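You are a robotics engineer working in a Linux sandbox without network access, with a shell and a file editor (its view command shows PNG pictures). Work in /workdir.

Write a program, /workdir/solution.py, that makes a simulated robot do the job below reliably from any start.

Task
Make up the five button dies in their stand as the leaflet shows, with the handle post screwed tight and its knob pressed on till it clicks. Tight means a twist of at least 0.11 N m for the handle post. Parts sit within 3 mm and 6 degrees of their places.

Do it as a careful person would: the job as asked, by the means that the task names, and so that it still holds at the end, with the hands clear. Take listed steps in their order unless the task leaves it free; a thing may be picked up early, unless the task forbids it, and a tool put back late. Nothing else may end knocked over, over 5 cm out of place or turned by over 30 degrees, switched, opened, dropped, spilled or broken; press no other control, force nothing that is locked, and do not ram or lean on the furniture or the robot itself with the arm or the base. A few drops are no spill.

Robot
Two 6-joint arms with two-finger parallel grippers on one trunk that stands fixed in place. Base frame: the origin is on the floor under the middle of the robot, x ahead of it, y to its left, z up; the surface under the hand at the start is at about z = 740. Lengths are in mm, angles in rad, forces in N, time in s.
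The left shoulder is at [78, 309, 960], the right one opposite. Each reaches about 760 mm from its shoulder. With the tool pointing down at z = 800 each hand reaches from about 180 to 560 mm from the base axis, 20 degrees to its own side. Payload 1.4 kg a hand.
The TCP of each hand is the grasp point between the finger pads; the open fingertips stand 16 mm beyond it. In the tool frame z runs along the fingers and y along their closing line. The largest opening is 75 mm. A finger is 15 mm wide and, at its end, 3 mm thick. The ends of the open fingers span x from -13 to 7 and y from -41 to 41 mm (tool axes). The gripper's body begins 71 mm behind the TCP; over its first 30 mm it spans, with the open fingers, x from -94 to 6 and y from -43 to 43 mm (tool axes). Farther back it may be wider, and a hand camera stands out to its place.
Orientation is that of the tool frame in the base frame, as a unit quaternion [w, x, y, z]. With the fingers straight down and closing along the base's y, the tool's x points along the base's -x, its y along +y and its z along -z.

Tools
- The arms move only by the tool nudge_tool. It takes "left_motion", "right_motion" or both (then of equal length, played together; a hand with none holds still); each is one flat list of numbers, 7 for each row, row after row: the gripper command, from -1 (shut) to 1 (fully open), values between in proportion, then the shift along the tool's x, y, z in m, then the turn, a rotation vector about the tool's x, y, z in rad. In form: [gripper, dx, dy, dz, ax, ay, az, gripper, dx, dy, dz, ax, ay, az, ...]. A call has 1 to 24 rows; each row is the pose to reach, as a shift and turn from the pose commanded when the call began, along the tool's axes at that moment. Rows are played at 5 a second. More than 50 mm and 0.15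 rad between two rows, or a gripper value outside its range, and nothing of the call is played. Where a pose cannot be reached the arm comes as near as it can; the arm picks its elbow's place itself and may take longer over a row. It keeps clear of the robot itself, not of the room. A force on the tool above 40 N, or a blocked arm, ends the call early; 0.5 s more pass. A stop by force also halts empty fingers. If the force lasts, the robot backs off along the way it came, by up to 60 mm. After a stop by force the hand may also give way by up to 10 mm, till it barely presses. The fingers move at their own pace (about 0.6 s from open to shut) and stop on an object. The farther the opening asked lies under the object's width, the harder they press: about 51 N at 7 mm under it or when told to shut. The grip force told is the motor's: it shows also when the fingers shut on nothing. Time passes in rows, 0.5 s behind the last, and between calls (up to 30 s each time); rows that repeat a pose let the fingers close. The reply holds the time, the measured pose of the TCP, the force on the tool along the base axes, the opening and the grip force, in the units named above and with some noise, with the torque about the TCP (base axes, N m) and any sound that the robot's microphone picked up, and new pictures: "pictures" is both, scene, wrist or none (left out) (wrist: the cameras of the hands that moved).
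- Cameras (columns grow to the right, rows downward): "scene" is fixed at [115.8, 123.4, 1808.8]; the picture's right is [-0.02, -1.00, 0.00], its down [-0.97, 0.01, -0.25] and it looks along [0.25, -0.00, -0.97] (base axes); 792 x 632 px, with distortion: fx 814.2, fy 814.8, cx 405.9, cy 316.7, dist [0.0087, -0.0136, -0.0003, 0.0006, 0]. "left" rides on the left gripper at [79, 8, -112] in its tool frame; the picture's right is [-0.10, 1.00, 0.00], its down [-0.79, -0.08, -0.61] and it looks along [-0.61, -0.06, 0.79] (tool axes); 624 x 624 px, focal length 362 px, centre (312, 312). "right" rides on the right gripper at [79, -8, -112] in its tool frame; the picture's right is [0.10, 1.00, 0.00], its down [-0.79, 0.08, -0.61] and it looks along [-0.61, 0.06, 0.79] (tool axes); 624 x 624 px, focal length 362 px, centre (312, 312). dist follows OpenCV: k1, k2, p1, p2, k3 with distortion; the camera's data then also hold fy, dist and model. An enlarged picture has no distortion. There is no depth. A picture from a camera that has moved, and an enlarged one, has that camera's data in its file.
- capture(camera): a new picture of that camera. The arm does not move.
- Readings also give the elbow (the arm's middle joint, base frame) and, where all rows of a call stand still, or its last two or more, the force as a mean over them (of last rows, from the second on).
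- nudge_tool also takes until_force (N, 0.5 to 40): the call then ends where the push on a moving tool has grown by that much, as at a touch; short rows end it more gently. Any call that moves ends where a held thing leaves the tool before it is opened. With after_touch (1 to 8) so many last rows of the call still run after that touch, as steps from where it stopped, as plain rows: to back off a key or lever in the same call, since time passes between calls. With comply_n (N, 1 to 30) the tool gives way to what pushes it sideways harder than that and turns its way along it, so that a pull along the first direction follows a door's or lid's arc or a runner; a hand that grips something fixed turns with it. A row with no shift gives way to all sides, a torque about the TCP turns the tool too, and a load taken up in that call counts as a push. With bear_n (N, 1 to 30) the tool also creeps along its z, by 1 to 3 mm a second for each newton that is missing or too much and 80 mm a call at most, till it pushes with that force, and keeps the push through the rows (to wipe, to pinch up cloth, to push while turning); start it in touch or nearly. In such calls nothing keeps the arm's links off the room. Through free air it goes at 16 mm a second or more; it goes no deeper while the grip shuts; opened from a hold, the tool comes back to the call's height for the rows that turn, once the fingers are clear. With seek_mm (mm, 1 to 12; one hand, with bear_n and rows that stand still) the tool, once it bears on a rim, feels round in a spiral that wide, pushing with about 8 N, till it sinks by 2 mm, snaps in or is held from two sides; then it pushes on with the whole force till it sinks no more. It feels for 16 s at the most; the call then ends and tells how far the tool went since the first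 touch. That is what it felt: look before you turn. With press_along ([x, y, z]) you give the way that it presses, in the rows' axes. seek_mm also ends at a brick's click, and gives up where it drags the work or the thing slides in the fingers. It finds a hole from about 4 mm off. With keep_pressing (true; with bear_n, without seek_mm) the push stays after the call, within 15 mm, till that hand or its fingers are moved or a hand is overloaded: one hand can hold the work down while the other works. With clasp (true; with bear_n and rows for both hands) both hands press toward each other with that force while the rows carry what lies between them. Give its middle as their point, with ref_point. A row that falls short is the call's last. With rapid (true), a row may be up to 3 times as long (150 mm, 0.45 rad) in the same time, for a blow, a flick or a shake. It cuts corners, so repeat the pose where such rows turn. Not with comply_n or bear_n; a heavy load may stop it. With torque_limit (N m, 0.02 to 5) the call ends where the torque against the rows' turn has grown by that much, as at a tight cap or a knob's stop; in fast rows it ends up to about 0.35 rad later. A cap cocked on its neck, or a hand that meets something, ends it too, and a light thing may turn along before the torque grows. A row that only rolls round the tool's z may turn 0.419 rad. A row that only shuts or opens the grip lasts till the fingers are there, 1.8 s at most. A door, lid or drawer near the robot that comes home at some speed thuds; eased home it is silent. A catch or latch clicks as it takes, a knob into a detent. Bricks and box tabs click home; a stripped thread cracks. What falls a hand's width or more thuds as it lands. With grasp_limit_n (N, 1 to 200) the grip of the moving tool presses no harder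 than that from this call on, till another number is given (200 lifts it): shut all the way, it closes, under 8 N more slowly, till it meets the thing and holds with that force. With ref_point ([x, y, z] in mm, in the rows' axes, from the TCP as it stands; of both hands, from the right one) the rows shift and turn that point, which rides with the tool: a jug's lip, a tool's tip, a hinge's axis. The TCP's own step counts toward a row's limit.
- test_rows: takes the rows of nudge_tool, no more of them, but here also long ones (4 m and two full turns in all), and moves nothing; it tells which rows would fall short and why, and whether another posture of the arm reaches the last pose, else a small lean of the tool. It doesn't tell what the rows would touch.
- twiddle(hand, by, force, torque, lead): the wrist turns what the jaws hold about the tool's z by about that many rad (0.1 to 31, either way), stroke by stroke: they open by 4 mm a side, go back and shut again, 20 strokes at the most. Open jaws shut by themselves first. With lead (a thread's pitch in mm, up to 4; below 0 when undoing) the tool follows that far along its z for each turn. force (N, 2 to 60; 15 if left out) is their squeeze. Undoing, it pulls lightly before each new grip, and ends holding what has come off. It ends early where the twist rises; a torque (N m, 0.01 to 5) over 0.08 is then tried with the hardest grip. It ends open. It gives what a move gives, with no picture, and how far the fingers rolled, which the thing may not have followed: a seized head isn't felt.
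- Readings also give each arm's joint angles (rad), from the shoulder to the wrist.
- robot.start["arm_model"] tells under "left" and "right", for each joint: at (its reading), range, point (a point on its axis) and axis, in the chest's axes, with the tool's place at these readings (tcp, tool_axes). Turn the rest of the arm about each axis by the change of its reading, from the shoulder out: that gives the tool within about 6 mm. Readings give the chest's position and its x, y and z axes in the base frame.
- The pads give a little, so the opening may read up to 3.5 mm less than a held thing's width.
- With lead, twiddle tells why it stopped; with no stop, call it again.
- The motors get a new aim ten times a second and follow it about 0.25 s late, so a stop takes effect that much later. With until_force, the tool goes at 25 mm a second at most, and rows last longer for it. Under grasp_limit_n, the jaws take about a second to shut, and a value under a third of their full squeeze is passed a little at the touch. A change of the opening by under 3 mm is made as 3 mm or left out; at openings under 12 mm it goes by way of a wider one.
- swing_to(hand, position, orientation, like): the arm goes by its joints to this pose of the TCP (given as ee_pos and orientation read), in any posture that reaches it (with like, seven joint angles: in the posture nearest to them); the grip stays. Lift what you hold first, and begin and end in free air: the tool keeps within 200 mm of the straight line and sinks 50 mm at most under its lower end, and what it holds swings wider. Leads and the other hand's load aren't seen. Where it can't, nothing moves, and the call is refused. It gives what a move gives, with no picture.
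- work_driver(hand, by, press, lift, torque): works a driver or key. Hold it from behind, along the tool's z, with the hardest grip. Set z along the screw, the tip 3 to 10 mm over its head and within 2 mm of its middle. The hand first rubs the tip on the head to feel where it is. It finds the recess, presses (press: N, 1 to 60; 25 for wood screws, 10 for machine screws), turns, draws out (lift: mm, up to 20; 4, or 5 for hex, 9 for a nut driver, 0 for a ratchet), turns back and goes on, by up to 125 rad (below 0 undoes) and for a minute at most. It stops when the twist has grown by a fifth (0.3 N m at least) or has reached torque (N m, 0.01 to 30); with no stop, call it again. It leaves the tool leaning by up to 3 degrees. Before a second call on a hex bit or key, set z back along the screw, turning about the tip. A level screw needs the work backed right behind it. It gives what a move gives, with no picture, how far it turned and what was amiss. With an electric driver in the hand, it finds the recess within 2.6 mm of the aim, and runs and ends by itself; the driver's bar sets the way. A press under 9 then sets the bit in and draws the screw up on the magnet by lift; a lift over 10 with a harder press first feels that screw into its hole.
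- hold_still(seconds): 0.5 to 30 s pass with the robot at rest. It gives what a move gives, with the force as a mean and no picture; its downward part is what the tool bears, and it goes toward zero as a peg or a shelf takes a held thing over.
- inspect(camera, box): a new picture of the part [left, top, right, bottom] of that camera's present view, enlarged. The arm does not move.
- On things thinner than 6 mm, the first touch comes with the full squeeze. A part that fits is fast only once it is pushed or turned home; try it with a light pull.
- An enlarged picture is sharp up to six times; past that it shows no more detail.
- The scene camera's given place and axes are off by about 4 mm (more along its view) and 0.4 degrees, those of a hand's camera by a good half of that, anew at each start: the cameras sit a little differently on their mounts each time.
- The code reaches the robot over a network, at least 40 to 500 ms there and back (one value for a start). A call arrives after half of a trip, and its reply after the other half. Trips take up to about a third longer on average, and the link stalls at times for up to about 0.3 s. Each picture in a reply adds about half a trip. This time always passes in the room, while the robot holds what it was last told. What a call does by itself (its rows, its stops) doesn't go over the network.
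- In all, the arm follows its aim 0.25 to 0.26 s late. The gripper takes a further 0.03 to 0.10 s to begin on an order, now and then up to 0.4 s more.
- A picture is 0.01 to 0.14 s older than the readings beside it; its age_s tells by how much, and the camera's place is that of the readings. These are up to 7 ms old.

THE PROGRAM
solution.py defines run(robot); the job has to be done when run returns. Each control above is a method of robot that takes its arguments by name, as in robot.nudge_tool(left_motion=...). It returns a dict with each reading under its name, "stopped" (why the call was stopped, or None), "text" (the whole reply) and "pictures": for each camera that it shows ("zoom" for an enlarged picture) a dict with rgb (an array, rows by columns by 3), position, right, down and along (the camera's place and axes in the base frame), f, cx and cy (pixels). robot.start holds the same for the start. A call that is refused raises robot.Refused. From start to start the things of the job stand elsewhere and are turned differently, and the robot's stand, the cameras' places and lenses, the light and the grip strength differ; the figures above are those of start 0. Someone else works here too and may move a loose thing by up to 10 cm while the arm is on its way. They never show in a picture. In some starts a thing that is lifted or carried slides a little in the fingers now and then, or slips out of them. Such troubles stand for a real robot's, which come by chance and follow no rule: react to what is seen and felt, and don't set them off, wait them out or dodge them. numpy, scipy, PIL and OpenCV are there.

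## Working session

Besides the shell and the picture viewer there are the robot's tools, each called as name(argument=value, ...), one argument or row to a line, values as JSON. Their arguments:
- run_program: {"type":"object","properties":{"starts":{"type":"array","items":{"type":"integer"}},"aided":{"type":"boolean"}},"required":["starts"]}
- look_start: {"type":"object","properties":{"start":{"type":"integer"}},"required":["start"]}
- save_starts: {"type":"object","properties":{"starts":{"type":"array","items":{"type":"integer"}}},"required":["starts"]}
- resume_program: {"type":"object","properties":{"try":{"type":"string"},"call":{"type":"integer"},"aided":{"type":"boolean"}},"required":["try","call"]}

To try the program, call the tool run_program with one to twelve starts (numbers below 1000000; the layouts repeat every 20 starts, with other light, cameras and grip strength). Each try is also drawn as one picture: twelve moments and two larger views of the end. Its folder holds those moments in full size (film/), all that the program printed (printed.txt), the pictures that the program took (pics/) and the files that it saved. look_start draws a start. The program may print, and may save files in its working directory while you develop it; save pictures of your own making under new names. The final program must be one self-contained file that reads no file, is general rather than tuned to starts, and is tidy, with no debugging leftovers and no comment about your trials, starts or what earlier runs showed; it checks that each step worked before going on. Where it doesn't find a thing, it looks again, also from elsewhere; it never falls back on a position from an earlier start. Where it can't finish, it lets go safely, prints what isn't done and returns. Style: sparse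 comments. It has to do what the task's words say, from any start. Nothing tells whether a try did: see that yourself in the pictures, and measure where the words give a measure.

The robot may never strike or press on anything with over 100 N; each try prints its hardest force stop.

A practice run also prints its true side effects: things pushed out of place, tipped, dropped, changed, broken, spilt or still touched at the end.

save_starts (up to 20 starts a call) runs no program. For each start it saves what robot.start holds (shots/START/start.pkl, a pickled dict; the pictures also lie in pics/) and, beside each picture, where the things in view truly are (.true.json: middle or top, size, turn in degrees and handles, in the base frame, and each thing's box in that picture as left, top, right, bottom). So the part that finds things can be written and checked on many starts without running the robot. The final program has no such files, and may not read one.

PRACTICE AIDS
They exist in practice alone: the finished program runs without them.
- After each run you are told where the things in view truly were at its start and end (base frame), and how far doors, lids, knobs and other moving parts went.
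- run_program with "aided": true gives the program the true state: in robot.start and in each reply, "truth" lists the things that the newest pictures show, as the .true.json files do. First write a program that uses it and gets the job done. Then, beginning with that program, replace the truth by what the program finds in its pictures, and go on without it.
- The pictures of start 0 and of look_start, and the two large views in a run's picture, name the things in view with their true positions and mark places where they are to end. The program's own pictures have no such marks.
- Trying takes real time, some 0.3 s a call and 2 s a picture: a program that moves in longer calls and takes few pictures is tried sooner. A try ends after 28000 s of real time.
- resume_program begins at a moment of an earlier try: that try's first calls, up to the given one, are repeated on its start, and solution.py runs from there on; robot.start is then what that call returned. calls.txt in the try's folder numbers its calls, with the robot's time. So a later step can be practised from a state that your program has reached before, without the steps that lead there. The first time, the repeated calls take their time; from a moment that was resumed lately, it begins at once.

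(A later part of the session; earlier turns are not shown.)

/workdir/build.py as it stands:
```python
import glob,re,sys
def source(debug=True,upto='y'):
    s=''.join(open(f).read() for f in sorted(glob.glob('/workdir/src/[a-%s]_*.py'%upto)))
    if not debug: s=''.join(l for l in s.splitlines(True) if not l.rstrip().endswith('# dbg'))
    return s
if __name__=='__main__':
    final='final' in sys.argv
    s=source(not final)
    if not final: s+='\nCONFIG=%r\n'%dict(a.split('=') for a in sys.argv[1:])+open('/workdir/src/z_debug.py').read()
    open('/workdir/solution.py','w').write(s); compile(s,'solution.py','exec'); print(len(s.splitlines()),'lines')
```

View /workdir/v/c.jpg

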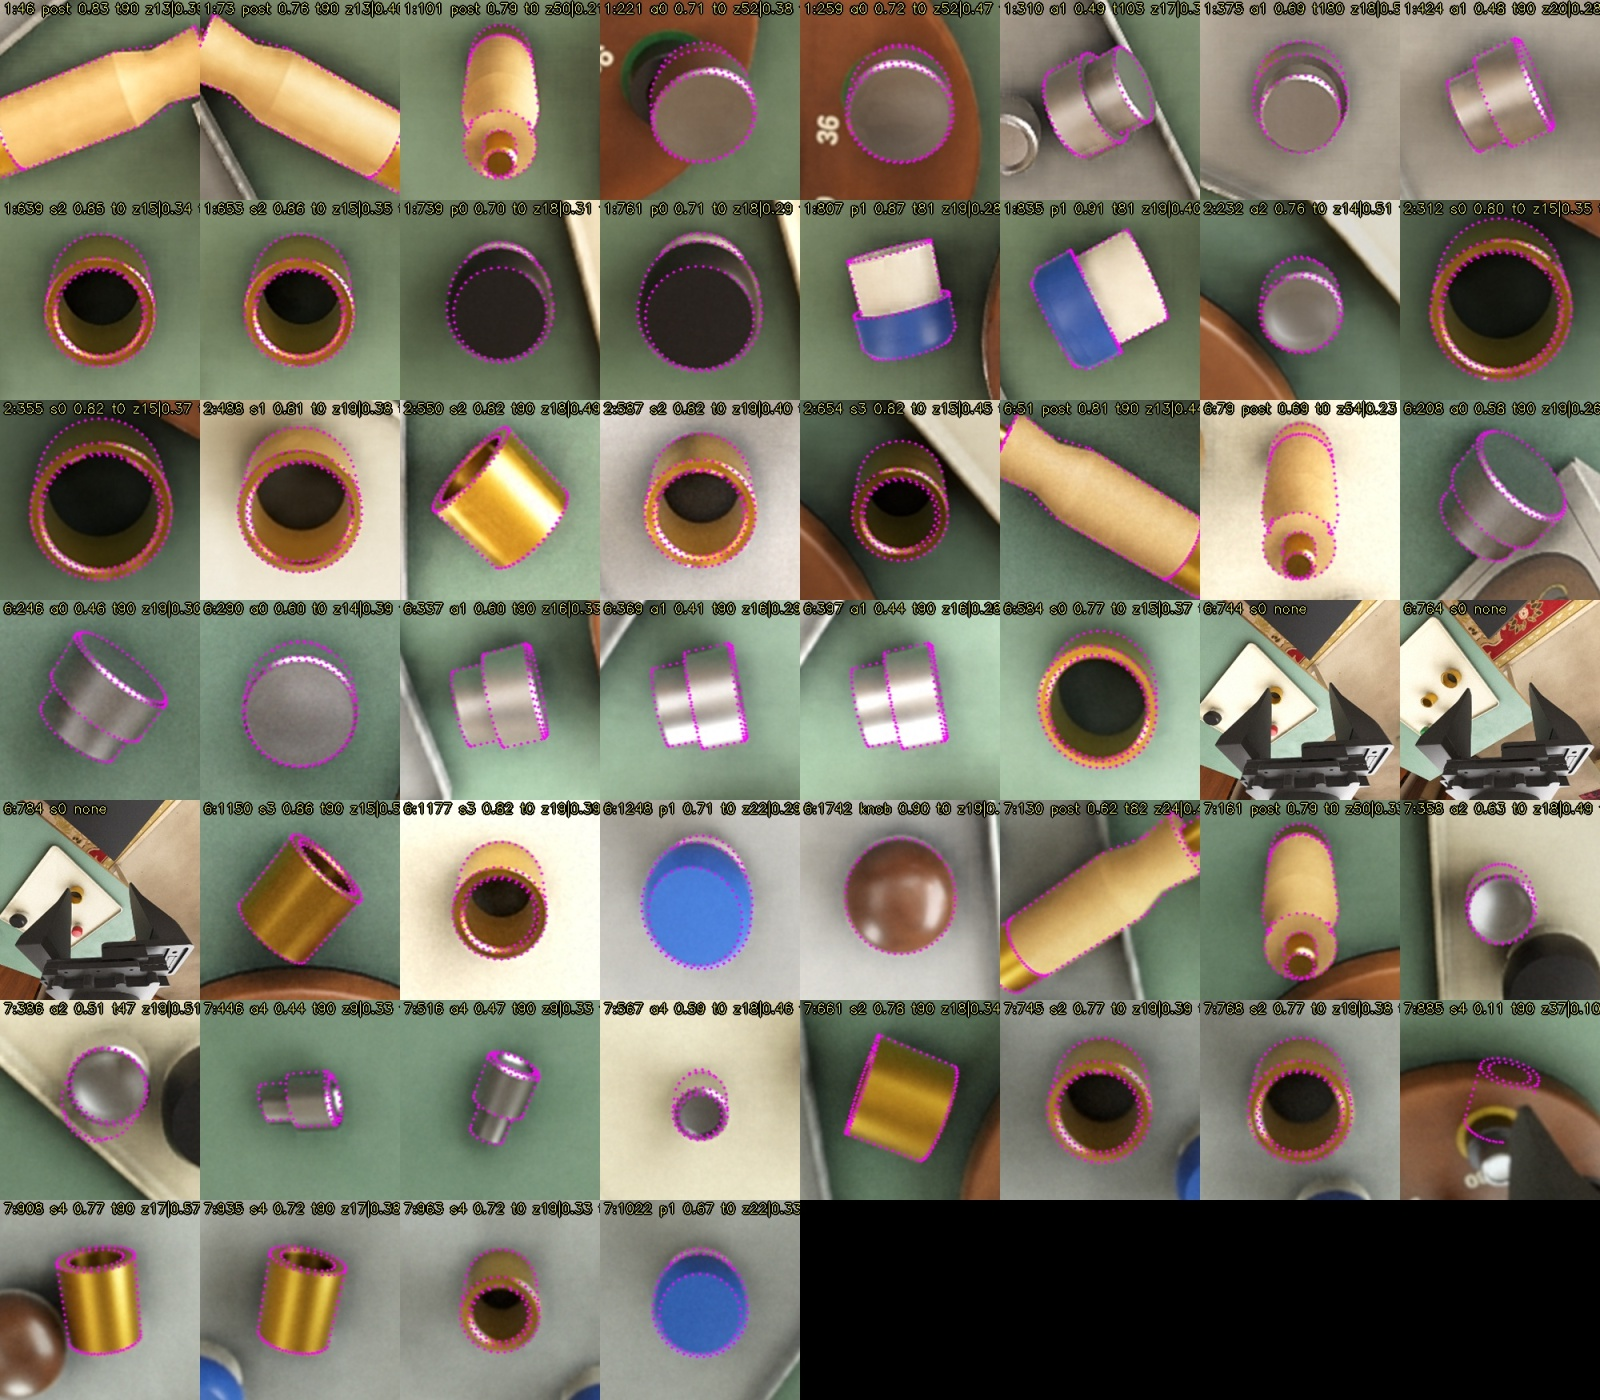

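View /workdir/v/d.jpg

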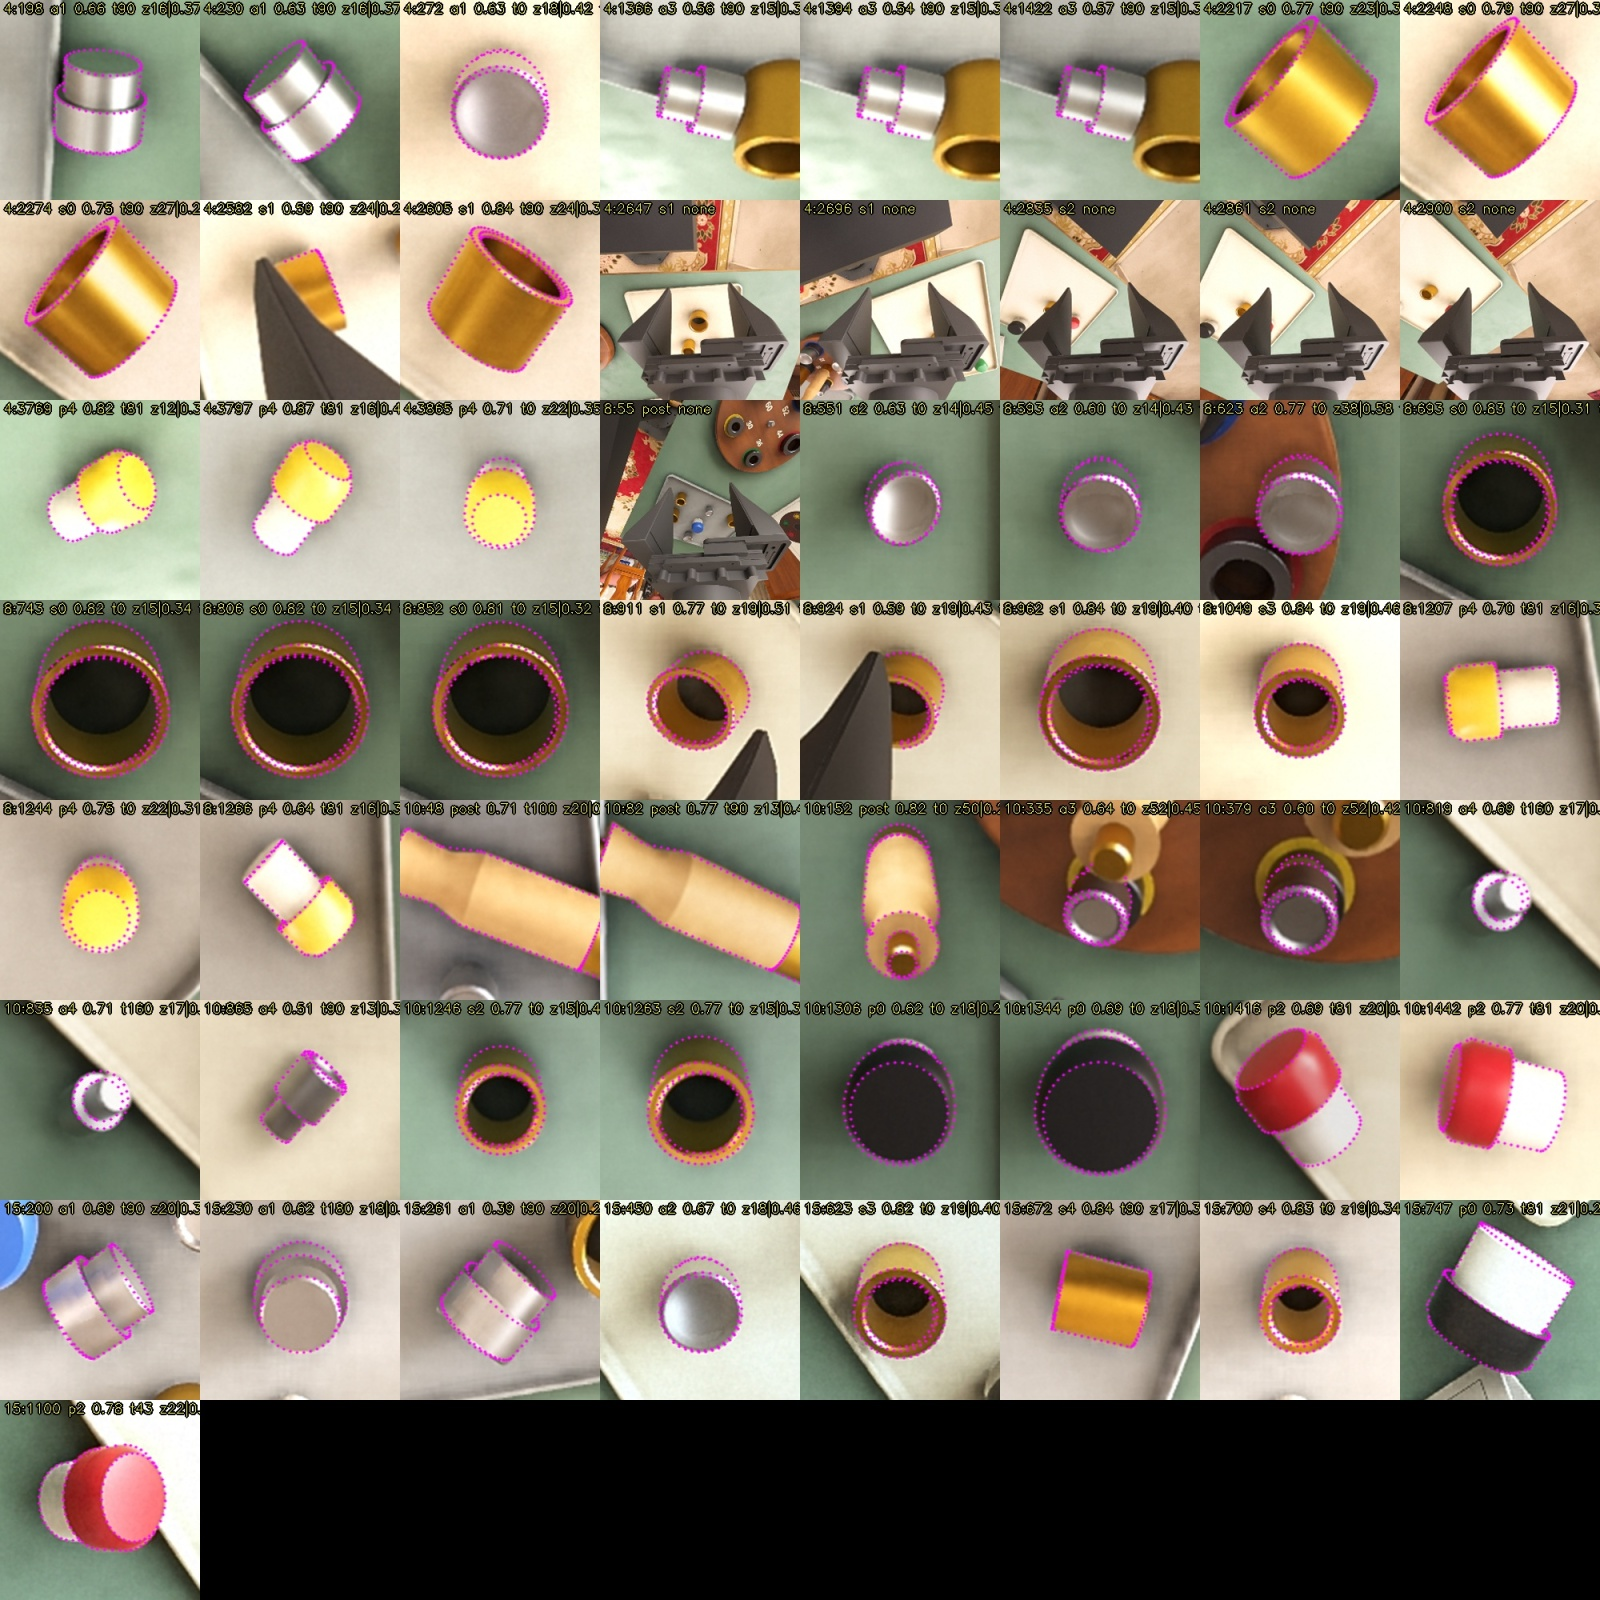

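```bash
cd /workdir && (timeout 560 python3 t5.py "range(0,10)" > v/t5a.txt 2>&1 & timeout 560 python3 t5.py "range(10,20)" > v/t5b.txt 2>&1; wait); tail -n 12 v/t5a.txt v/t5b.txt | cut -c1-200
```

```text
==> v/t5a.txt <==
0 [375. 142.] sim 895 cpu 47 post:r10*(4) stroke 3.6 a1:r20(5) s0:l20(4) p1:r10*(4) p4:r10*(4) knob:r10*(4)
1 [365.  30.] sim 772 cpu 23 stroke 3.6
2 [341. 228.] sim 785 cpu 41 post:r10*(4) stroke 3.6 a1:r20(4) s2:l20(4) p4:r10*(4) knob:r10*(4)
3 [278. 159.] sim 794 cpu 51 post:r10*(4) stroke 3.6 a1:l29(8) a4:l-10(4) s0:r-10*(6) s1:l-10*(6) s4:l-10(4) p1:l0(4) knob:r-10*(6)
4 [373. 104.] sim 848 cpu 41 post:r10*(4) stroke 3.6 a3:r10*(4) s2:r10*(5) knob:r20(5)
5 [339. 171.] sim 738 cpu 37 post:r10*(4) stroke 3.6 a1:r20(4) s0:l10(4) p4:r10*(4) knob:l20(4)
6 [425. 116.] sim 889 cpu 51 post:r10*(4) stroke 3.6 a1:r20(4) s0:r10*(5) p1:r20(4) p4:r10*(4) knob:r10*(4)
7 [439.  61.] sim 962 cpu 57 post:r10*(5) stroke 3.6 a1:r10*(5) s0:r20(4) s2:r10*(6) p1:r10*(4) knob:r10*(5)
8 [348. 165.] sim 878 cpu 53 post:r10*(4) stroke 3.6 a1:r10*(4) s2:r10*(4) p1:r10*(4) knob:r10*(4)
9 [321. 194.] sim 920 cpu 64 post:r10*(4) stroke 3.6 a1:r20(5) a4:l-10(4) s0:r-10*(6) s1:l-10*(5) s4:r-10*(6) p4:r10*(4) knob:r-20*(7)

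==> v/t5b.txt <==
10 [429. 112.] sim 900 cpu 45 post:r10*(4) stroke 3.6 a1:r20(4) s2:r10*(5) p1:r20(4) p4:r10*(5) knob:r10*(4)
11 [400. 178.] sim 873 cpu 48 post:r10*(4) stroke 3.6 a1:r10*(4) s2:r10*(4) p1:r10*(4) knob:r10*(4)
12 [462.  67.] sim 929 cpu 50 post:r10*(6) stroke 3.6 a3:r10*(6) a4:l20(4) s2:r20*(5) s4:r29(5) p4:r29(5) knob:r10*(6)
13 [419.  72.] sim 965 cpu 48 post:r10*(6) stroke 3.6 a1:r10*(5) s0:r20(4) s2:r20*(6) p1:r10*(4) knob:r10*(5)
14 [474.  79.] sim 925 cpu 44 post:r29*(7) stroke 3.6 a0:l20(4) a1:r29(6) a3:r20(4) s0:r10*(7) s0:l20(4) s1:l20(5) s2:r20(4) s4:l20(4) p0:l20(4) p1:r29(6) p4:r20*(5) knob:r10*(6)
15 [283. 197.] sim 860 cpu 57 post:r10*(4) stroke 3.6 a1:r10*(7) a1:l10(4) a4:l-10(4) s0:r-10*(5) s1:l-10*(7) s4:l-10(4) p1:l20(4) knob:r-10*(5)
16 [453.  36.] sim 839 cpu 55 post:r20*(7) stroke 3.6 a0:l20(5) a3:r20(5) s0:r29(6) s1:l20(4) s4:l29(6) p0:l29(5) p4:r10*(6) knob:r20(5)
17 [354.  43.] sim 771 cpu 28 stroke 3.6 a1:r20(4) s0:r-10(4) knob:r10(4)
18 [296. 193.] sim 781 cpu 42 post:r10*(4) stroke 3.6 a1:r10*(4) p4:r10*(4)
19 [293. 144.] sim 762 cpu 37 post:r10*(4) stroke 3.6 a1:r20(4) a4:l10(4) s0:l20(4) p1:r20(4) p4:r20(4) knob:r20(5)
```

```bash
cd /workdir && python3 build.py on=1 laps=1
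```

```text
2024 lines
```

run_program(
  starts=[18,21,22,24,25,26,27,28,30,31,33,34],
)

```text
start 18: the program ran to its end; ended at 1461 s after 549 calls; force stops 0; side effects: none; picture: runs/024_start18/film.png
truly, at the start (base frame, mm): die stand middle [296.0, 193.0, 759.0], turned -97.0 degrees; smallest anvil middle [270.0, 388.0, 758.0], turned -85.0 degrees; smallest brass sleeve middle [260.0, -31.0, 759.0], turned -91.0 degrees; yellow plunger middle [441.0, -182.0, 762.0], turned -91.0 degrees; small anvil middle [352.0, -33.0, 758.0], turned -91.0 degrees; small brass sleeve middle [355.0, 471.0, 759.0], turned -85.0 degrees; green plunger middle [440.0, 553.0, 762.0], turned -85.0 degrees; medium anvil middle [362.0, 397.0, 758.0], turned -85.0 degrees; medium brass sleeve middle [444.0, -34.0, 759.0], turned -91.0 degrees; red plunger middle [349.0, 544.0, 762.0], turned -85.0 degrees; large anvil middle [349.0, -181.0, 758.0], turned -91.0 degrees; large brass sleeve middle [264.0, 462.0, 759.0], turned -85.0 degrees; blue plunger middle [351.0, -107.0, 762.0], turned -91.0 degrees; largest anvil middle [447.0, 479.0, 758.0], turned -85.0 degrees; largest brass sleeve middle [259.0, -105.0, 759.0], turned -91.0 degrees; black plunger middle [454.0, 405.0, 762.0], turned -85.0 degrees
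truly, at the end (base frame, mm): die stand middle [296.0, 193.0, 759.0], turned -97.0 degrees; smallest brass sleeve middle [249.0, 236.0, 793.0], turned 15.0 degrees; yellow plunger middle [249.0, 236.0, 813.0], turned -30.0 degrees; small brass sleeve middle [240.0, 161.0, 793.0], turned -159.0 degrees; green plunger middle [239.0, 161.0, 812.0], turned -159.0 degrees; medium brass sleeve middle [308.0, 131.0, 793.0], turned -31.0 degrees; red plunger middle [308.0, 131.0, 813.0], turned -174.0 degrees; large brass sleeve middle [359.0, 185.0, 793.0], turned -175.0 degrees; blue plunger middle [359.0, 185.0, 813.0], turned -61.0 degrees; largest brass sleeve middle [322.0, 250.0, 793.0], turned 14.0 degrees; black plunger middle [323.0, 250.0, 813.0], turned -70.0 degrees; handle post middle [296.0, 193.0, 814.0], turned -31.0 degrees; handle knob middle [296.0, 193.0, 867.0], turned -31.0 degrees; cream die tray middle [355.0, 470.0, 746.0], turned -85.0 degrees; grey die tray middle [351.0, -107.0, 746.0], turned -91.0 degrees
197 the red anvil slipped out of the fingers
549 The dies are made up.

start 21: the program ran to its end; ended at 1754 s after 513 calls; force stops 0; side effects: none; picture: runs/024_start21/film.png
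truly, at the start (base frame, mm): die stand middle [365.0, 30.0, 759.0], turned 89.0 degrees; smallest anvil middle [270.0, 309.0, 758.0], turned -85.0 degrees; smallest brass sleeve middle [243.0, -247.0, 759.0], turned -82.0 degrees; yellow plunger middle [445.0, -370.0, 762.0], turned -82.0 degrees; small anvil middle [334.0, -235.0, 758.0], turned -82.0 degrees; small brass sleeve middle [356.0, 390.0, 759.0], turned -85.0 degrees; green plunger middle [442.0, 471.0, 762.0], turned -85.0 degrees; medium anvil middle [362.0, 316.0, 758.0], turned -85.0 degrees; medium brass sleeve middle [426.0, -223.0, 759.0], turned -82.0 degrees; red plunger middle [350.0, 464.0, 762.0], turned -85.0 degrees; large anvil middle [354.0, -382.0, 758.0], turned -82.0 degrees; large brass sleeve middle [264.0, 383.0, 759.0], turned -85.0 degrees; blue plunger middle [344.0, -308.0, 762.0], turned -82.0 degrees; largest anvil middle [447.0, 397.0, 758.0], turned -85.0 degrees; largest brass sleeve middle [253.0, -321.0, 759.0], turned -82.0 degrees; black plunger middle [453.0, 324.0, 762.0], turned -85.0 degrees
truly, at the end (base frame, mm): die stand middle [365.0, 29.0, 759.0], turned 89.0 degrees; smallest brass sleeve middle [416.0, -10.0, 793.0], turned -158.0 degrees; yellow plunger middle [416.0, -10.0, 813.0], turned -7.0 degrees; small brass sleeve middle [417.0, 65.0, 793.0], turned -101.0 degrees; green plunger middle [417.0, 65.0, 813.0], turned -176.0 degrees; medium brass sleeve middle [347.0, 91.0, 793.0], turned -23.0 degrees; red plunger middle [347.0, 90.0, 812.0], turned 169.0 degrees; large brass sleeve middle [302.0, 31.0, 793.0], turned -163.0 degrees; blue plunger middle [302.0, 30.0, 813.0], turned -7.0 degrees; largest brass sleeve middle [343.0, -31.0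, 793.0], turned 67.0 degrees; black plunger middle [343.0, -30.0, 813.0], turned -160.0 degrees; handle post middle [365.0, 29.0, 814.0], turned 38.0 degrees; handle knob middle [365.0, 29.0, 867.0], turned 67.0 degrees; cream die tray middle [356.0, 390.0, 746.0], turned -85.0 degrees; grey die tray middle [344.0, -308.0, 746.0], turned -82.0 degrees
156 the blue anvil slipped out of the fingers
196 the red anvil slipped out of the fingers
513 The dies are made up.

start 22: the program ran to its end; ended at 1559 s after 486 calls; force stops 0; side effects: none; picture: runs/024_start22/film.png
truly, at the start (base frame, mm): die stand middle [341.0, 228.0, 759.0], turned 166.0 degrees; smallest anvil middle [258.0, 417.0, 758.0], turned -87.0 degrees; smallest brass sleeve middle [255.0, -78.0, 759.0], turned -94.0 degrees; yellow plunger middle [429.0, -238.0, 762.0], turned -94.0 degrees; small anvil middle [346.0, -84.0, 758.0], turned -94.0 degrees; small brass sleeve middle [347.0, 496.0, 759.0], turned -87.0 degrees; medium anvil middle [350.0, 422.0, 758.0], turned -87.0 degrees; medium brass sleeve middle [438.0, -90.0, 759.0], turned -94.0 degrees; red plunger middle [343.0, 570.0, 762.0], turned -87.0 degrees; large anvil middle [337.0, -232.0, 758.0], turned -94.0 degrees; large brass sleeve middle [255.0, 491.0, 759.0], turned -87.0 degrees; blue plunger middle [342.0, -158.0, 762.0], turned -94.0 degrees; largest anvil middle [438.0, 500.0, 758.0], turned -87.0 degrees; largest brass sleeve middle [250.0, -152.0, 759.0], turned -94.0 degrees; black plunger middle [442.0, 426.0, 762.0], turned -87.0 degrees; handle post middle [433.0, -164.0, 794.0], turned -94.0 degrees
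truly, at the end (base frame, mm): die stand middle [341.0, 228.0, 759.0], turned 166.0 degrees; smallest brass sleeve middle [390.0, 269.0, 793.0], turned -3.0 degrees; yellow plunger middle [390.0, 269.0, 813.0], turned 11.0 degrees; small brass sleeve middle [318.0, 288.0, 793.0], turned -102.0 degrees; green plunger middle [318.0, 287.0, 813.0], turned -117.0 degrees; medium brass sleeve middle [277.0, 225.0, 793.0], turned -123.0 degrees; red plunger middle [278.0, 225.0, 812.0], turned -132.0 degrees; large brass sleeve middle [325.0, 167.0, 793.0], turned 122.0 degrees; blue plunger middle [326.0, 167.0, 813.0], turned -49.0 degrees; largest brass sleeve middle [395.0, 194.0, 793.0], turned -33.0 degrees; black plunger middle [395.0, 194.0, 813.0], turned -117.0 degrees; handle post middle [341.0, 228.0, 814.0], turned -17.0 degrees; handle knob middle [341.0, 228.0, 867.0], turned -33.0 degrees; cream die tray middle [347.0, 496.0, 746.0], turned -87.0 degrees; grey die tray middle [342.0, -158.0, 746.0], turned -94.0 degrees
486 The dies are made up.

start 24: the program ran to its end; ended at 1348 s after 524 calls; force stops 0; side effects: none; picture: runs/024_start24/film.png
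truly, at the start (base frame, mm): die stand middle [373.0, 104.0, 759.0], turned 91.0 degrees; smallest anvil middle [291.0, 323.0, 758.0], turned -87.0 degrees; smallest brass sleeve middle [316.0, -145.0, 759.0], turned -97.0 degrees; yellow plunger middle [479.0, -315.0, 762.0], turned -97.0 degrees; small anvil middle [407.0, -157.0, 758.0], turned -97.0 degrees; small brass sleeve middle [380.0, 402.0, 759.0], turned -87.0 degrees; green plunger middle [468.0, 480.0, 762.0], turned -87.0 degrees; medium anvil middle [383.0, 328.0, 758.0], turned -87.0 degrees; medium brass sleeve middle [499.0, -169.0, 759.0], turned -97.0 degrees; red plunger middle [376.0, 476.0, 762.0], turned -87.0 degrees; large anvil middle [388.0, -303.0, 758.0], turned -97.0 degrees; large brass sleeve middle [288.0, 397.0, 759.0], turned -87.0 degrees; blue plunger middle [398.0, -230.0, 762.0], turned -97.0 degrees; largest anvil middle [472.0, 406.0, 758.0], turned -87.0 degrees; largest brass sleeve middle [306.0, -218.0, 759.0], turned -97.0 degrees; black plunger middle [475.0, 332.0, 762.0], turned -87.0 degrees
truly, at the end (base frame, mm): die stand middle [373.0, 104.0, 759.0], turned 91.0 degrees; smallest brass sleeve middle [425.0, 68.0, 793.0], turned -83.0 degrees; yellow plunger middle [425.0, 68.0, 813.0], turned -37.0 degrees; small brass sleeve middle [423.0, 142.0, 793.0], turned -103.0 degrees; green plunger middle [423.0, 142.0, 812.0], turned -101.0 degrees; medium brass sleeve middle [352.0, 164.0, 793.0], turned 8.0 degrees; red plunger middle [351.0, 164.0, 813.0], turned 167.0 degrees; large brass sleeve middle [309.0, 102.0, 793.0], turned -147.0 degrees; blue plunger middle [309.0, 102.0, 813.0], turned -37.0 degrees; largest brass sleeve middle [354.0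, 43.0, 793.0], turned -67.0 degrees; black plunger middle [353.0, 43.0, 813.0], turned -162.0 degrees; handle post middle [373.0, 104.0, 814.0], turned -8.0 degrees; handle knob middle [373.0, 104.0, 867.0], turned -98.0 degrees; cream die tray middle [380.0, 402.0, 746.0], turned -87.0 degrees; grey die tray middle [398.0, -230.0, 746.0], turned -97.0 degrees
524 The dies are made up.

start 25: the program did not end by itself; ended at 54 s after 11 calls; force stops 0; side effects: none; picture: runs/024_start25/film.png
truly, at the start (base frame, mm): die stand middle [339.0, 171.0, 759.0], turned 109.0 degrees; smallest anvil middle [258.0, 437.0, 758.0], turned -93.0 degrees; smallest brass sleeve middle [233.0, -58.0, 759.0], turned -91.0 degrees; yellow plunger middle [415.0, -208.0, 762.0], turned -91.0 degrees; small anvil middle [325.0, -59.0, 758.0], turned -91.0 degrees; small brass sleeve middle [354.0, 506.0, 759.0], turned -93.0 degrees; green plunger middle [450.0, 574.0, 762.0], turned -93.0 degrees; medium anvil middle [350.0, 432.0, 758.0], turned -93.0 degrees; medium brass sleeve middle [417.0, -60.0, 759.0], turned -91.0 degrees; red plunger middle [359.0, 580.0, 762.0], turned -93.0 degrees; large anvil middle [323.0, -207.0, 758.0], turned -91.0 degrees; large brass sleeve middle [262.0, 511.0, 759.0], turned -93.0 degrees; blue plunger middle [324.0, -133.0, 762.0], turned -91.0 degrees; largest anvil middle [446.0, 500.0, 758.0], turned -93.0 degrees; largest brass sleeve middle [232.0, -132.0, 759.0], turned -91.0 degrees; black plunger middle [442.0, 426.0, 762.0], turned -93.0 degrees
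truly, at the end (base frame, mm): die stand middle [339.0, 171.0, 759.0], turned 109.0 degrees; smallest anvil middle [258.0, 437.0, 758.0], turned -93.0 degrees; smallest brass sleeve middle [233.0, -58.0, 759.0], turned -91.0 degrees; yellow plunger middle [415.0, -208.0, 762.0], turned -91.0 degrees; small anvil middle [325.0, -59.0, 758.0], turned -91.0 degrees; small brass sleeve middle [354.0, 506.0, 759.0], turned -93.0 degrees; green plunger middle [450.0, 574.0, 762.0], turned -93.0 degrees; medium anvil middle [350.0, 432.0, 758.0], turned -93.0 degrees; red plunger middle [359.0, 580.0, 762.0], turned -93.0 degrees; large anvil middle [323.0, -207.0, 758.0], turned -91.0 degrees; large brass sleeve middle [262.0, 511.0, 759.0], turned -93.0 degrees; blue plunger middle [324.0, -133.0, 762.0], turned -91.0 degrees; largest anvil middle [446.0, 500.0, 758.0], turned -93.0 degrees; largest brass sleeve middle [232.0, -132.0, 759.0], turned -91.0 degrees; black plunger middle [442.0, 426.0, 762.0], turned -93.0 degrees; handle post middle [416.0, -134.0, 794.0], turned -91.0 degrees

start 26: the program ran to its end; ended at 1648 s after 529 calls; force stops 0; side effects: none; picture: runs/024_start26/film.png
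truly, at the start (base frame, mm): die stand middle [425.0, 116.0, 759.0], turned -155.0 degrees; smallest anvil middle [290.0, 368.0, 758.0], turned -97.0 degrees; smallest brass sleeve middle [286.0, -127.0, 759.0], turned -80.0 degrees; yellow plunger middle [493.0, -241.0, 762.0], turned -80.0 degrees; small anvil middle [377.0, -111.0, 758.0], turned -80.0 degrees; small brass sleeve middle [391.0, 429.0, 759.0], turned -97.0 degrees; green plunger middle [491.0, 491.0, 762.0], turned -97.0 degrees; medium anvil middle [381.0, 356.0, 758.0], turned -97.0 degrees; medium brass sleeve middle [467.0, -95.0, 759.0], turned -80.0 degrees; red plunger middle [400.0, 503.0, 762.0], turned -97.0 degrees; large anvil middle [403.0, -257.0, 758.0], turned -80.0 degrees; large brass sleeve middle [299.0, 441.0, 759.0], turned -97.0 degrees; blue plunger middle [390.0, -184.0, 762.0], turned -80.0 degrees; largest anvil middle [482.0, 417.0, 758.0], turned -97.0 degrees; largest brass sleeve middle [299.0, -200.0, 759.0], turned -80.0 degrees; black plunger middle [472.0, 344.0, 762.0], turned -97.0 degrees
truly, at the end (base frame, mm): die stand middle [425.0, 116.0, 759.0], turned -155.0 degrees; smallest brass sleeve middle [436.0, 178.0, 793.0], turned -49.0 degrees; yellow plunger middle [436.0, 178.0, 812.0], turned 25.0 degrees; small brass sleeve middle [369.0, 147.0, 793.0], turned -142.0 degrees; green plunger middle [369.0, 147.0, 813.0], turned -143.0 degrees; medium brass sleeve middle [379.0, 71.0, 793.0], turned -65.0 degrees; red plunger middle [378.0, 71.0, 812.0], turned -172.0 degrees; large brass sleeve middle [453.0, 57.0, 793.0], turned 172.0 degrees; blue plunger middle [453.0, 57.0, 813.0], turned -65.0 degrees; largest brass sleeve middle [488.0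, 124.0, 793.0], turned -20.0 degrees; black plunger middle [488.0, 123.0, 813.0], turned -128.0 degrees; handle post middle [425.0, 116.0, 814.0], turned -6.0 degrees; handle knob middle [425.0, 116.0, 867.0], turned -19.0 degrees; cream die tray middle [391.0, 429.0, 746.0], turned -97.0 degrees; grey die tray middle [390.0, -184.0, 746.0], turned -80.0 degrees
529 The dies are made up.

start 27: the program ran to its end; ended at 1686 s after 545 calls; force stops 0; side effects: none; picture: runs/024_start27/film.png
truly, at the start (base frame, mm): die stand middle [439.0, 61.0, 759.0], turned -22.0 degrees; smallest anvil middle [298.0, 348.0, 758.0], turned -93.0 degrees; smallest brass sleeve middle [318.0, -141.0, 759.0], turned -90.0 degrees; yellow plunger middle [502.0, -289.0, 762.0], turned -90.0 degrees; small anvil middle [410.0, -141.0, 758.0], turned -90.0 degrees; small brass sleeve middle [394.0, 418.0, 759.0], turned -93.0 degrees; green plunger middle [490.0, 487.0, 762.0], turned -93.0 degrees; medium anvil middle [390.0, 344.0, 758.0], turned -93.0 degrees; medium brass sleeve middle [502.0, -141.0, 759.0], turned -90.0 degrees; red plunger middle [398.0, 491.0, 762.0], turned -93.0 degrees; large anvil middle [410.0, -289.0, 758.0], turned -90.0 degrees; large brass sleeve middle [302.0, 422.0, 759.0], turned -93.0 degrees; blue plunger middle [410.0, -215.0, 762.0], turned -90.0 degrees; largest anvil middle [486.0, 413.0, 758.0], turned -93.0 degrees; largest brass sleeve middle [318.0, -215.0, 759.0], turned -90.0 degrees; black plunger middle [482.0, 339.0, 762.0], turned -93.0 degrees
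truly, at the end (base frame, mm): die stand middle [439.0, 61.0, 759.0], turned -22.0 degrees; smallest brass sleeve middle [384.0, 27.0, 793.0], turned -30.0 degrees; yellow plunger middle [385.0, 27.0, 813.0], turned -75.0 degrees; small brass sleeve middle [453.0, -1.0, 793.0], turned -167.0 degrees; green plunger middle [453.0, -1.0, 813.0], turned -168.0 degrees; medium brass sleeve middle [502.0, 56.0, 793.0], turned -15.0 degrees; red plunger middle [502.0, 56.0, 813.0], turned -153.0 degrees; large brass sleeve middle [462.0, 120.0, 793.0], turned -168.0 degrees; blue plunger middle [461.0, 120.0, 813.0], turned -15.0 degrees; largest brass sleeve middle [390.0, 102.0, 793.0], turned -90.0 degrees; black plunger middle [389.0, 102.0, 813.0], turned -138.0 degrees; handle post middle [439.0, 61.0, 814.0], turned -105.0 degrees; handle knob middle [439.0, 61.0, 867.0], turned -76.0 degrees; cream die tray middle [394.0, 418.0, 746.0], turned -93.0 degrees; grey die tray middle [410.0, -215.0, 746.0], turned -90.0 degrees
545 The dies are made up.

start 28: the program did not end by itself; ended at 0 s after 0 calls; force stops 0; side effects: none; picture: runs/024_start28/film.png
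truly, at the start (base frame, mm): die stand middle [348.0, 165.0, 759.0], turned -15.0 degrees; smallest anvil middle [296.0, 424.0, 758.0], turned -89.0 degrees; smallest brass sleeve middle [303.0, -83.0, 759.0], turned -84.0 degrees; yellow plunger middle [502.0, -211.0, 762.0], turned -84.0 degrees; small anvil middle [395.0, -73.0, 758.0], turned -84.0 degrees; small brass sleeve middle [387.0, 499.0, 759.0], turned -89.0 degrees; green plunger middle [478.0, 574.0, 762.0], turned -89.0 degrees; medium anvil middle [388.0, 425.0, 758.0], turned -89.0 degrees; medium brass sleeve middle [486.0, -64.0, 759.0], turned -84.0 degrees; red plunger middle [386.0, 573.0, 762.0], turned -89.0 degrees; large anvil middle [410.0, -220.0, 758.0], turned -84.0 degrees; large brass sleeve middle [295.0, 498.0, 759.0], turned -89.0 degrees; blue plunger middle [402.0, -147.0, 762.0], turned -84.0 degrees; largest anvil middle [479.0, 500.0, 758.0], turned -89.0 degrees; largest brass sleeve middle [311.0, -156.0, 759.0], turned -84.0 degrees; black plunger middle [480.0, 426.0, 762.0], turned -89.0 degrees
truly, at the end (base frame, mm): die stand middle [348.0, 165.0, 759.0], turned -15.0 degrees; smallest anvil middle [296.0, 424.0, 758.0], turned -89.0 degrees; smallest brass sleeve middle [303.0, -83.0, 759.0], turned -84.0 degrees; yellow plunger middle [502.0, -211.0, 762.0], turned -84.0 degrees; small anvil middle [395.0, -73.0, 758.0], turned -84.0 degrees; small brass sleeve middle [387.0, 499.0, 759.0], turned -89.0 degrees; green plunger middle [478.0, 574.0, 762.0], turned -89.0 degrees; medium anvil middle [388.0, 425.0, 758.0], turned -89.0 degrees; medium brass sleeve middle [486.0, -64.0, 759.0], turned -84.0 degrees; red plunger middle [386.0, 573.0, 762.0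], turned -89.0 degrees; large anvil middle [410.0, -220.0, 758.0], turned -84.0 degrees; large brass sleeve middle [295.0, 498.0, 759.0], turned -89.0 degrees; blue plunger middle [402.0, -147.0, 762.0], turned -84.0 degrees; largest anvil middle [479.0, 500.0, 758.0], turned -89.0 degrees; largest brass sleeve middle [311.0, -156.0, 759.0], turned -84.0 degrees; black plunger middle [480.0, 426.0, 762.0], turned -89.0 degrees

start 30: the program ran to its end; ended at 1668 s after 538 calls; force stops 0; side effects: none; picture: runs/024_start30/film.png
truly, at the start (base frame, mm): die stand middle [429.0, 112.0, 759.0], turned 80.0 degrees; smallest anvil middle [316.0, 382.0, 758.0], turned -91.0 degrees; smallest brass sleeve middle [290.0, -104.0, 759.0], turned -82.0 degrees; yellow plunger middle [492.0, -225.0, 762.0], turned -82.0 degrees; small anvil middle [381.0, -91.0, 758.0], turned -82.0 degrees; small brass sleeve middle [410.0, 454.0, 759.0], turned -91.0 degrees; green plunger middle [503.0, 525.0, 762.0], turned -91.0 degrees; medium anvil middle [408.0, 380.0, 758.0], turned -91.0 degrees; medium brass sleeve middle [472.0, -79.0, 759.0], turned -82.0 degrees; red plunger middle [411.0, 528.0, 762.0], turned -91.0 degrees; large anvil middle [401.0, -238.0, 758.0], turned -82.0 degrees; large brass sleeve middle [318.0, 456.0, 759.0], turned -91.0 degrees; blue plunger middle [391.0, -165.0, 762.0], turned -82.0 degrees; largest anvil middle [501.0, 451.0, 758.0], turned -91.0 degrees; largest brass sleeve middle [300.0, -177.0, 759.0], turned -82.0 degrees; black plunger middle [500.0, 377.0, 762.0], turned -91.0 degrees
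truly, at the end (base frame, mm): die stand middle [429.0, 112.0, 759.0], turned 80.0 degrees; smallest brass sleeve middle [474.0, 66.0, 793.0], turned -37.0 degrees; yellow plunger middle [474.0, 66.0, 813.0], turned -53.0 degrees; small brass sleeve middle [486.0, 139.0, 793.0], turned -105.0 degrees; green plunger middle [486.0, 139.0, 813.0], turned -122.0 degrees; medium brass sleeve middle [419.0, 175.0, 793.0], turned 10.0 degrees; red plunger middle [419.0, 174.0, 813.0], turned -122.0 degrees; large brass sleeve middle [366.0, 122.0, 793.0], turned -151.0 degrees; blue plunger middle [366.0, 122.0, 813.0], turned -22.0 degrees; largest brass sleeve middle [399.0, 55.0, 793.0], turned -67.0 degrees; black plunger middle [400.0, 55.0, 813.0], turned 179.0 degrees; handle post middle [429.0, 112.0, 814.0], turned -36.0 degrees; handle knob middle [429.0, 112.0, 867.0], turned -13.0 degrees; cream die tray middle [410.0, 454.0, 746.0], turned -91.0 degrees; grey die tray middle [391.0, -165.0, 746.0], turned -82.0 degrees
481 the knob is not where it was
538 The dies are made up.

start 31: the program ran to its end; ended at 1318 s after 525 calls; force stops 0; side effects: none; picture: runs/024_start31/film.png
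truly, at the start (base frame, mm): die stand middle [400.0, 178.0, 759.0], turned -6.0 degrees; smallest anvil middle [293.0, 398.0, 758.0], turned -89.0 degrees; smallest brass sleeve middle [302.0, -65.0, 759.0], turned -91.0 degrees; yellow plunger middle [485.0, -215.0, 762.0], turned -91.0 degrees; small anvil middle [394.0, -66.0, 758.0], turned -91.0 degrees; small brass sleeve middle [383.0, 473.0, 759.0], turned -89.0 degrees; green plunger middle [474.0, 549.0, 762.0], turned -89.0 degrees; medium anvil middle [385.0, 399.0, 758.0], turned -89.0 degrees; medium brass sleeve middle [486.0, -67.0, 759.0], turned -91.0 degrees; red plunger middle [382.0, 547.0, 762.0], turned -89.0 degrees; large anvil middle [393.0, -214.0, 758.0], turned -91.0 degrees; large brass sleeve middle [292.0, 472.0, 759.0], turned -89.0 degrees; blue plunger middle [394.0, -140.0, 762.0], turned -91.0 degrees; largest anvil middle [475.0, 475.0, 758.0], turned -89.0 degrees; largest brass sleeve middle [302.0, -139.0, 759.0], turned -91.0 degrees; black plunger middle [477.0, 401.0, 762.0], turned -89.0 degrees
truly, at the end (base frame, mm): die stand middle [400.0, 178.0, 759.0], turned -6.0 degrees; smallest brass sleeve middle [356.0, 130.0, 793.0], turned -60.0 degrees; yellow plunger middle [356.0, 130.0, 813.0], turned -45.0 degrees; small brass sleeve middle [430.0, 122.0, 793.0], turned -149.0 degrees; green plunger middle [430.0, 122.0, 813.0], turned -150.0 degrees; medium brass sleeve middle [462.0, 191.0, 793.0], turned -16.0 degrees; red plunger middle [461.0, 191.0, 813.0], turned -149.0 degrees; large brass sleeve middle [406.0, 241.0, 793.0], turned -104.0 degrees; blue plunger middle [406.0, 241.0, 813.0], turned -15.0 degrees; largest brass sleeve middle [341.0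, 204.0, 793.0], turned -45.0 degrees; black plunger middle [340.0, 204.0, 813.0], turned -134.0 degrees; handle post middle [400.0, 178.0, 814.0], turned -15.0 degrees; handle knob middle [400.0, 178.0, 867.0], turned -30.0 degrees; cream die tray middle [384.0, 473.0, 746.0], turned -89.0 degrees; grey die tray middle [394.0, -140.0, 746.0], turned -91.0 degrees
525 The dies are made up.

start 33: the program ran to its end; ended at 1679 s after 551 calls; force stops 0; side effects: none; picture: runs/024_start33/film.png
truly, at the start (base frame, mm): die stand middle [419.0, 72.0, 759.0], turned -18.0 degrees; smallest anvil middle [367.0, 356.0, 758.0], turned -83.0 degrees; smallest brass sleeve middle [366.0, -155.0, 759.0], turned -95.0 degrees; yellow plunger middle [538.0, -317.0, 762.0], turned -95.0 degrees; small anvil middle [458.0, -162.0, 758.0], turned -95.0 degrees; small brass sleeve middle [449.0, 441.0, 759.0], turned -83.0 degrees; green plunger middle [532.0, 525.0, 762.0], turned -83.0 degrees; medium anvil middle [458.0, 367.0, 758.0], turned -83.0 degrees; medium brass sleeve middle [550.0, -170.0, 759.0], turned -95.0 degrees; red plunger middle [440.0, 514.0, 762.0], turned -83.0 degrees; large anvil middle [446.0, -310.0, 758.0], turned -95.0 degrees; large brass sleeve middle [358.0, 429.0, 759.0], turned -83.0 degrees; blue plunger middle [452.0, -236.0, 762.0], turned -95.0 degrees; largest anvil middle [540.0, 452.0, 758.0], turned -83.0 degrees; largest brass sleeve middle [360.0, -229.0, 759.0], turned -95.0 degrees; black plunger middle [549.0, 378.0, 762.0], turned -83.0 degrees
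truly, at the end (base frame, mm): die stand middle [419.0, 72.0, 759.0], turned -18.0 degrees; smallest brass sleeve middle [368.0, 35.0, 793.0], turned -19.0 degrees; yellow plunger middle [368.0, 35.0, 813.0], turned -65.0 degrees; small brass sleeve middle [439.0, 11.0, 793.0], turned -143.0 degrees; green plunger middle [438.0, 11.0, 813.0], turned -158.0 degrees; medium brass sleeve middle [482.0, 72.0, 793.0], turned -47.0 degrees; red plunger middle [482.0, 72.0, 813.0], turned -143.0 degrees; large brass sleeve middle [439.0, 133.0, 793.0], turned -83.0 degrees; blue plunger middle [440.0, 133.0, 813.0], turned -49.0 degrees; largest brass sleeve middle [367.0, 110.0, 793.0], turned -48.0 degrees; black plunger middle [367.0, 110.0, 813.0], turned -130.0 degrees; handle post middle [419.0, 72.0, 814.0], turned -32.0 degrees; handle knob middle [419.0, 72.0, 867.0], turned -46.0 degrees; cream die tray middle [449.0, 441.0, 746.0], turned -83.0 degrees; grey die tray middle [452.0, -236.0, 746.0], turned -95.0 degrees
551 The dies are made up.

start 34: the program did not end by itself; ended at 0 s after 0 calls; force stops 0; side effects: none; picture: runs/024_start34/film.png
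truly, at the start (base frame, mm): die stand middle [474.0, 79.0, 759.0], turned -131.0 degrees; smallest anvil middle [401.0, 289.0, 758.0], turned -89.0 degrees; smallest brass sleeve middle [389.0, -130.0, 759.0], turned -90.0 degrees; yellow plunger middle [574.0, -276.0, 762.0], turned -90.0 degrees; small anvil middle [481.0, -129.0, 758.0], turned -90.0 degrees; small brass sleeve middle [492.0, 365.0, 759.0], turned -89.0 degrees; green plunger middle [582.0, 441.0, 762.0], turned -89.0 degrees; medium anvil middle [493.0, 291.0, 758.0], turned -89.0 degrees; medium brass sleeve middle [573.0, -128.0, 759.0], turned -90.0 degrees; red plunger middle [490.0, 439.0, 762.0], turned -89.0 degrees; large anvil middle [482.0, -277.0, 758.0], turned -90.0 degrees; large brass sleeve middle [400.0, 363.0, 759.0], turned -89.0 degrees; blue plunger middle [482.0, -203.0, 762.0], turned -90.0 degrees; largest anvil middle [584.0, 367.0, 758.0], turned -89.0 degrees; largest brass sleeve middle [390.0, -204.0, 759.0], turned -90.0 degrees; black plunger middle [585.0, 293.0, 762.0], turned -89.0 degrees
truly, at the end (base frame, mm): die stand middle [474.0, 79.0, 759.0], turned -131.0 degrees; smallest anvil middle [401.0, 289.0, 758.0], turned -89.0 degrees; smallest brass sleeve middle [389.0, -130.0, 759.0], turned -90.0 degrees; yellow plunger middle [574.0, -276.0, 762.0], turned -90.0 degrees; small anvil middle [481.0, -129.0, 758.0], turned -90.0 degrees; small brass sleeve middle [492.0, 365.0, 759.0], turned -89.0 degrees; green plunger middle [582.0, 441.0, 762.0], turned -89.0 degrees; medium anvil middle [493.0, 291.0, 758.0], turned -89.0 degrees; medium brass sleeve middle [573.0, -128.0, 759.0], turned -90.0 degrees; red plunger middle [490.0, 439.0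, 762.0], turned -89.0 degrees; large anvil middle [482.0, -277.0, 758.0], turned -90.0 degrees; large brass sleeve middle [400.0, 363.0, 759.0], turned -89.0 degrees; blue plunger middle [482.0, -203.0, 762.0], turned -90.0 degrees; largest anvil middle [584.0, 367.0, 758.0], turned -89.0 degrees; largest brass sleeve middle [390.0, -204.0, 759.0], turned -90.0 degrees; black plunger middle [585.0, 293.0, 762.0], turned -89.0 degrees
```

```bash
cd /workdir; for r in 25 28 34; do echo "== $r"; ls runs/024_start$r; cat runs/024_start$r/printed.txt; tail -3 runs/024_start$r/notes.txt | cut -c1-160; done; grep -h END runs/024_*/notes.txt; free -m; dmesg 2>/dev/null | tail -5; cat /sys/fs/cgroup/memory.max /sys/fs/cgroup/memory.events 2>/dev/null
```

```text
== 25
calls.txt
film
film.png
notes.txt
o0000_fingers.jpg
o0000_scene.jpg
pics
printed.txt
solution.py
start.pkl
   5 went right 26 lag [-0.89 -1.15 -1.25] off [ 0.89  1.15 -1.25]
   8 went left 19 lag [ 2.03  1.16 -1.43] off [-2.03 -1.16 -1.07]
  10 went right 18 lag [-1.32 -0.26 -1.85] off [ 1.32  0.26 -0.65]
== 28
film
film.png
notes.txt
o0000_scene.jpg
pics
printed.txt
solution.py
start.pkl
   0 look scene leaflet:53 tray:73
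== 34
film
film.png
notes.txt
o0000_scene.jpg
pics
printed.txt
solution.py
start.pkl
   0 look scene leaflet:33 tray:87 tray:78
 549 END sim 1461 real 1741 cpu 277 rss 627
 513 END sim 1754 real 1926 cpu 198 rss 696
 486 END sim 1559 real 1814 cpu 189 rss 699
 524 END sim 1348 real 1596 cpu 190 rss 611
 529 END sim 1648 real 1855 cpu 195 rss 577
 545 END sim 1686 real 1885 cpu 194 rss 554
 538 END sim 1668 real 1881 cpu 203 rss 635
 525 END sim 1318 real 1582 cpu 202 rss 759
 551 END sim 1679 real 1906 cpu 198 rss 910
               total        used        free      shared  buff/cache   available
Mem:            3984         363        3125          13         738        3620
Swap:              0           0           0
```

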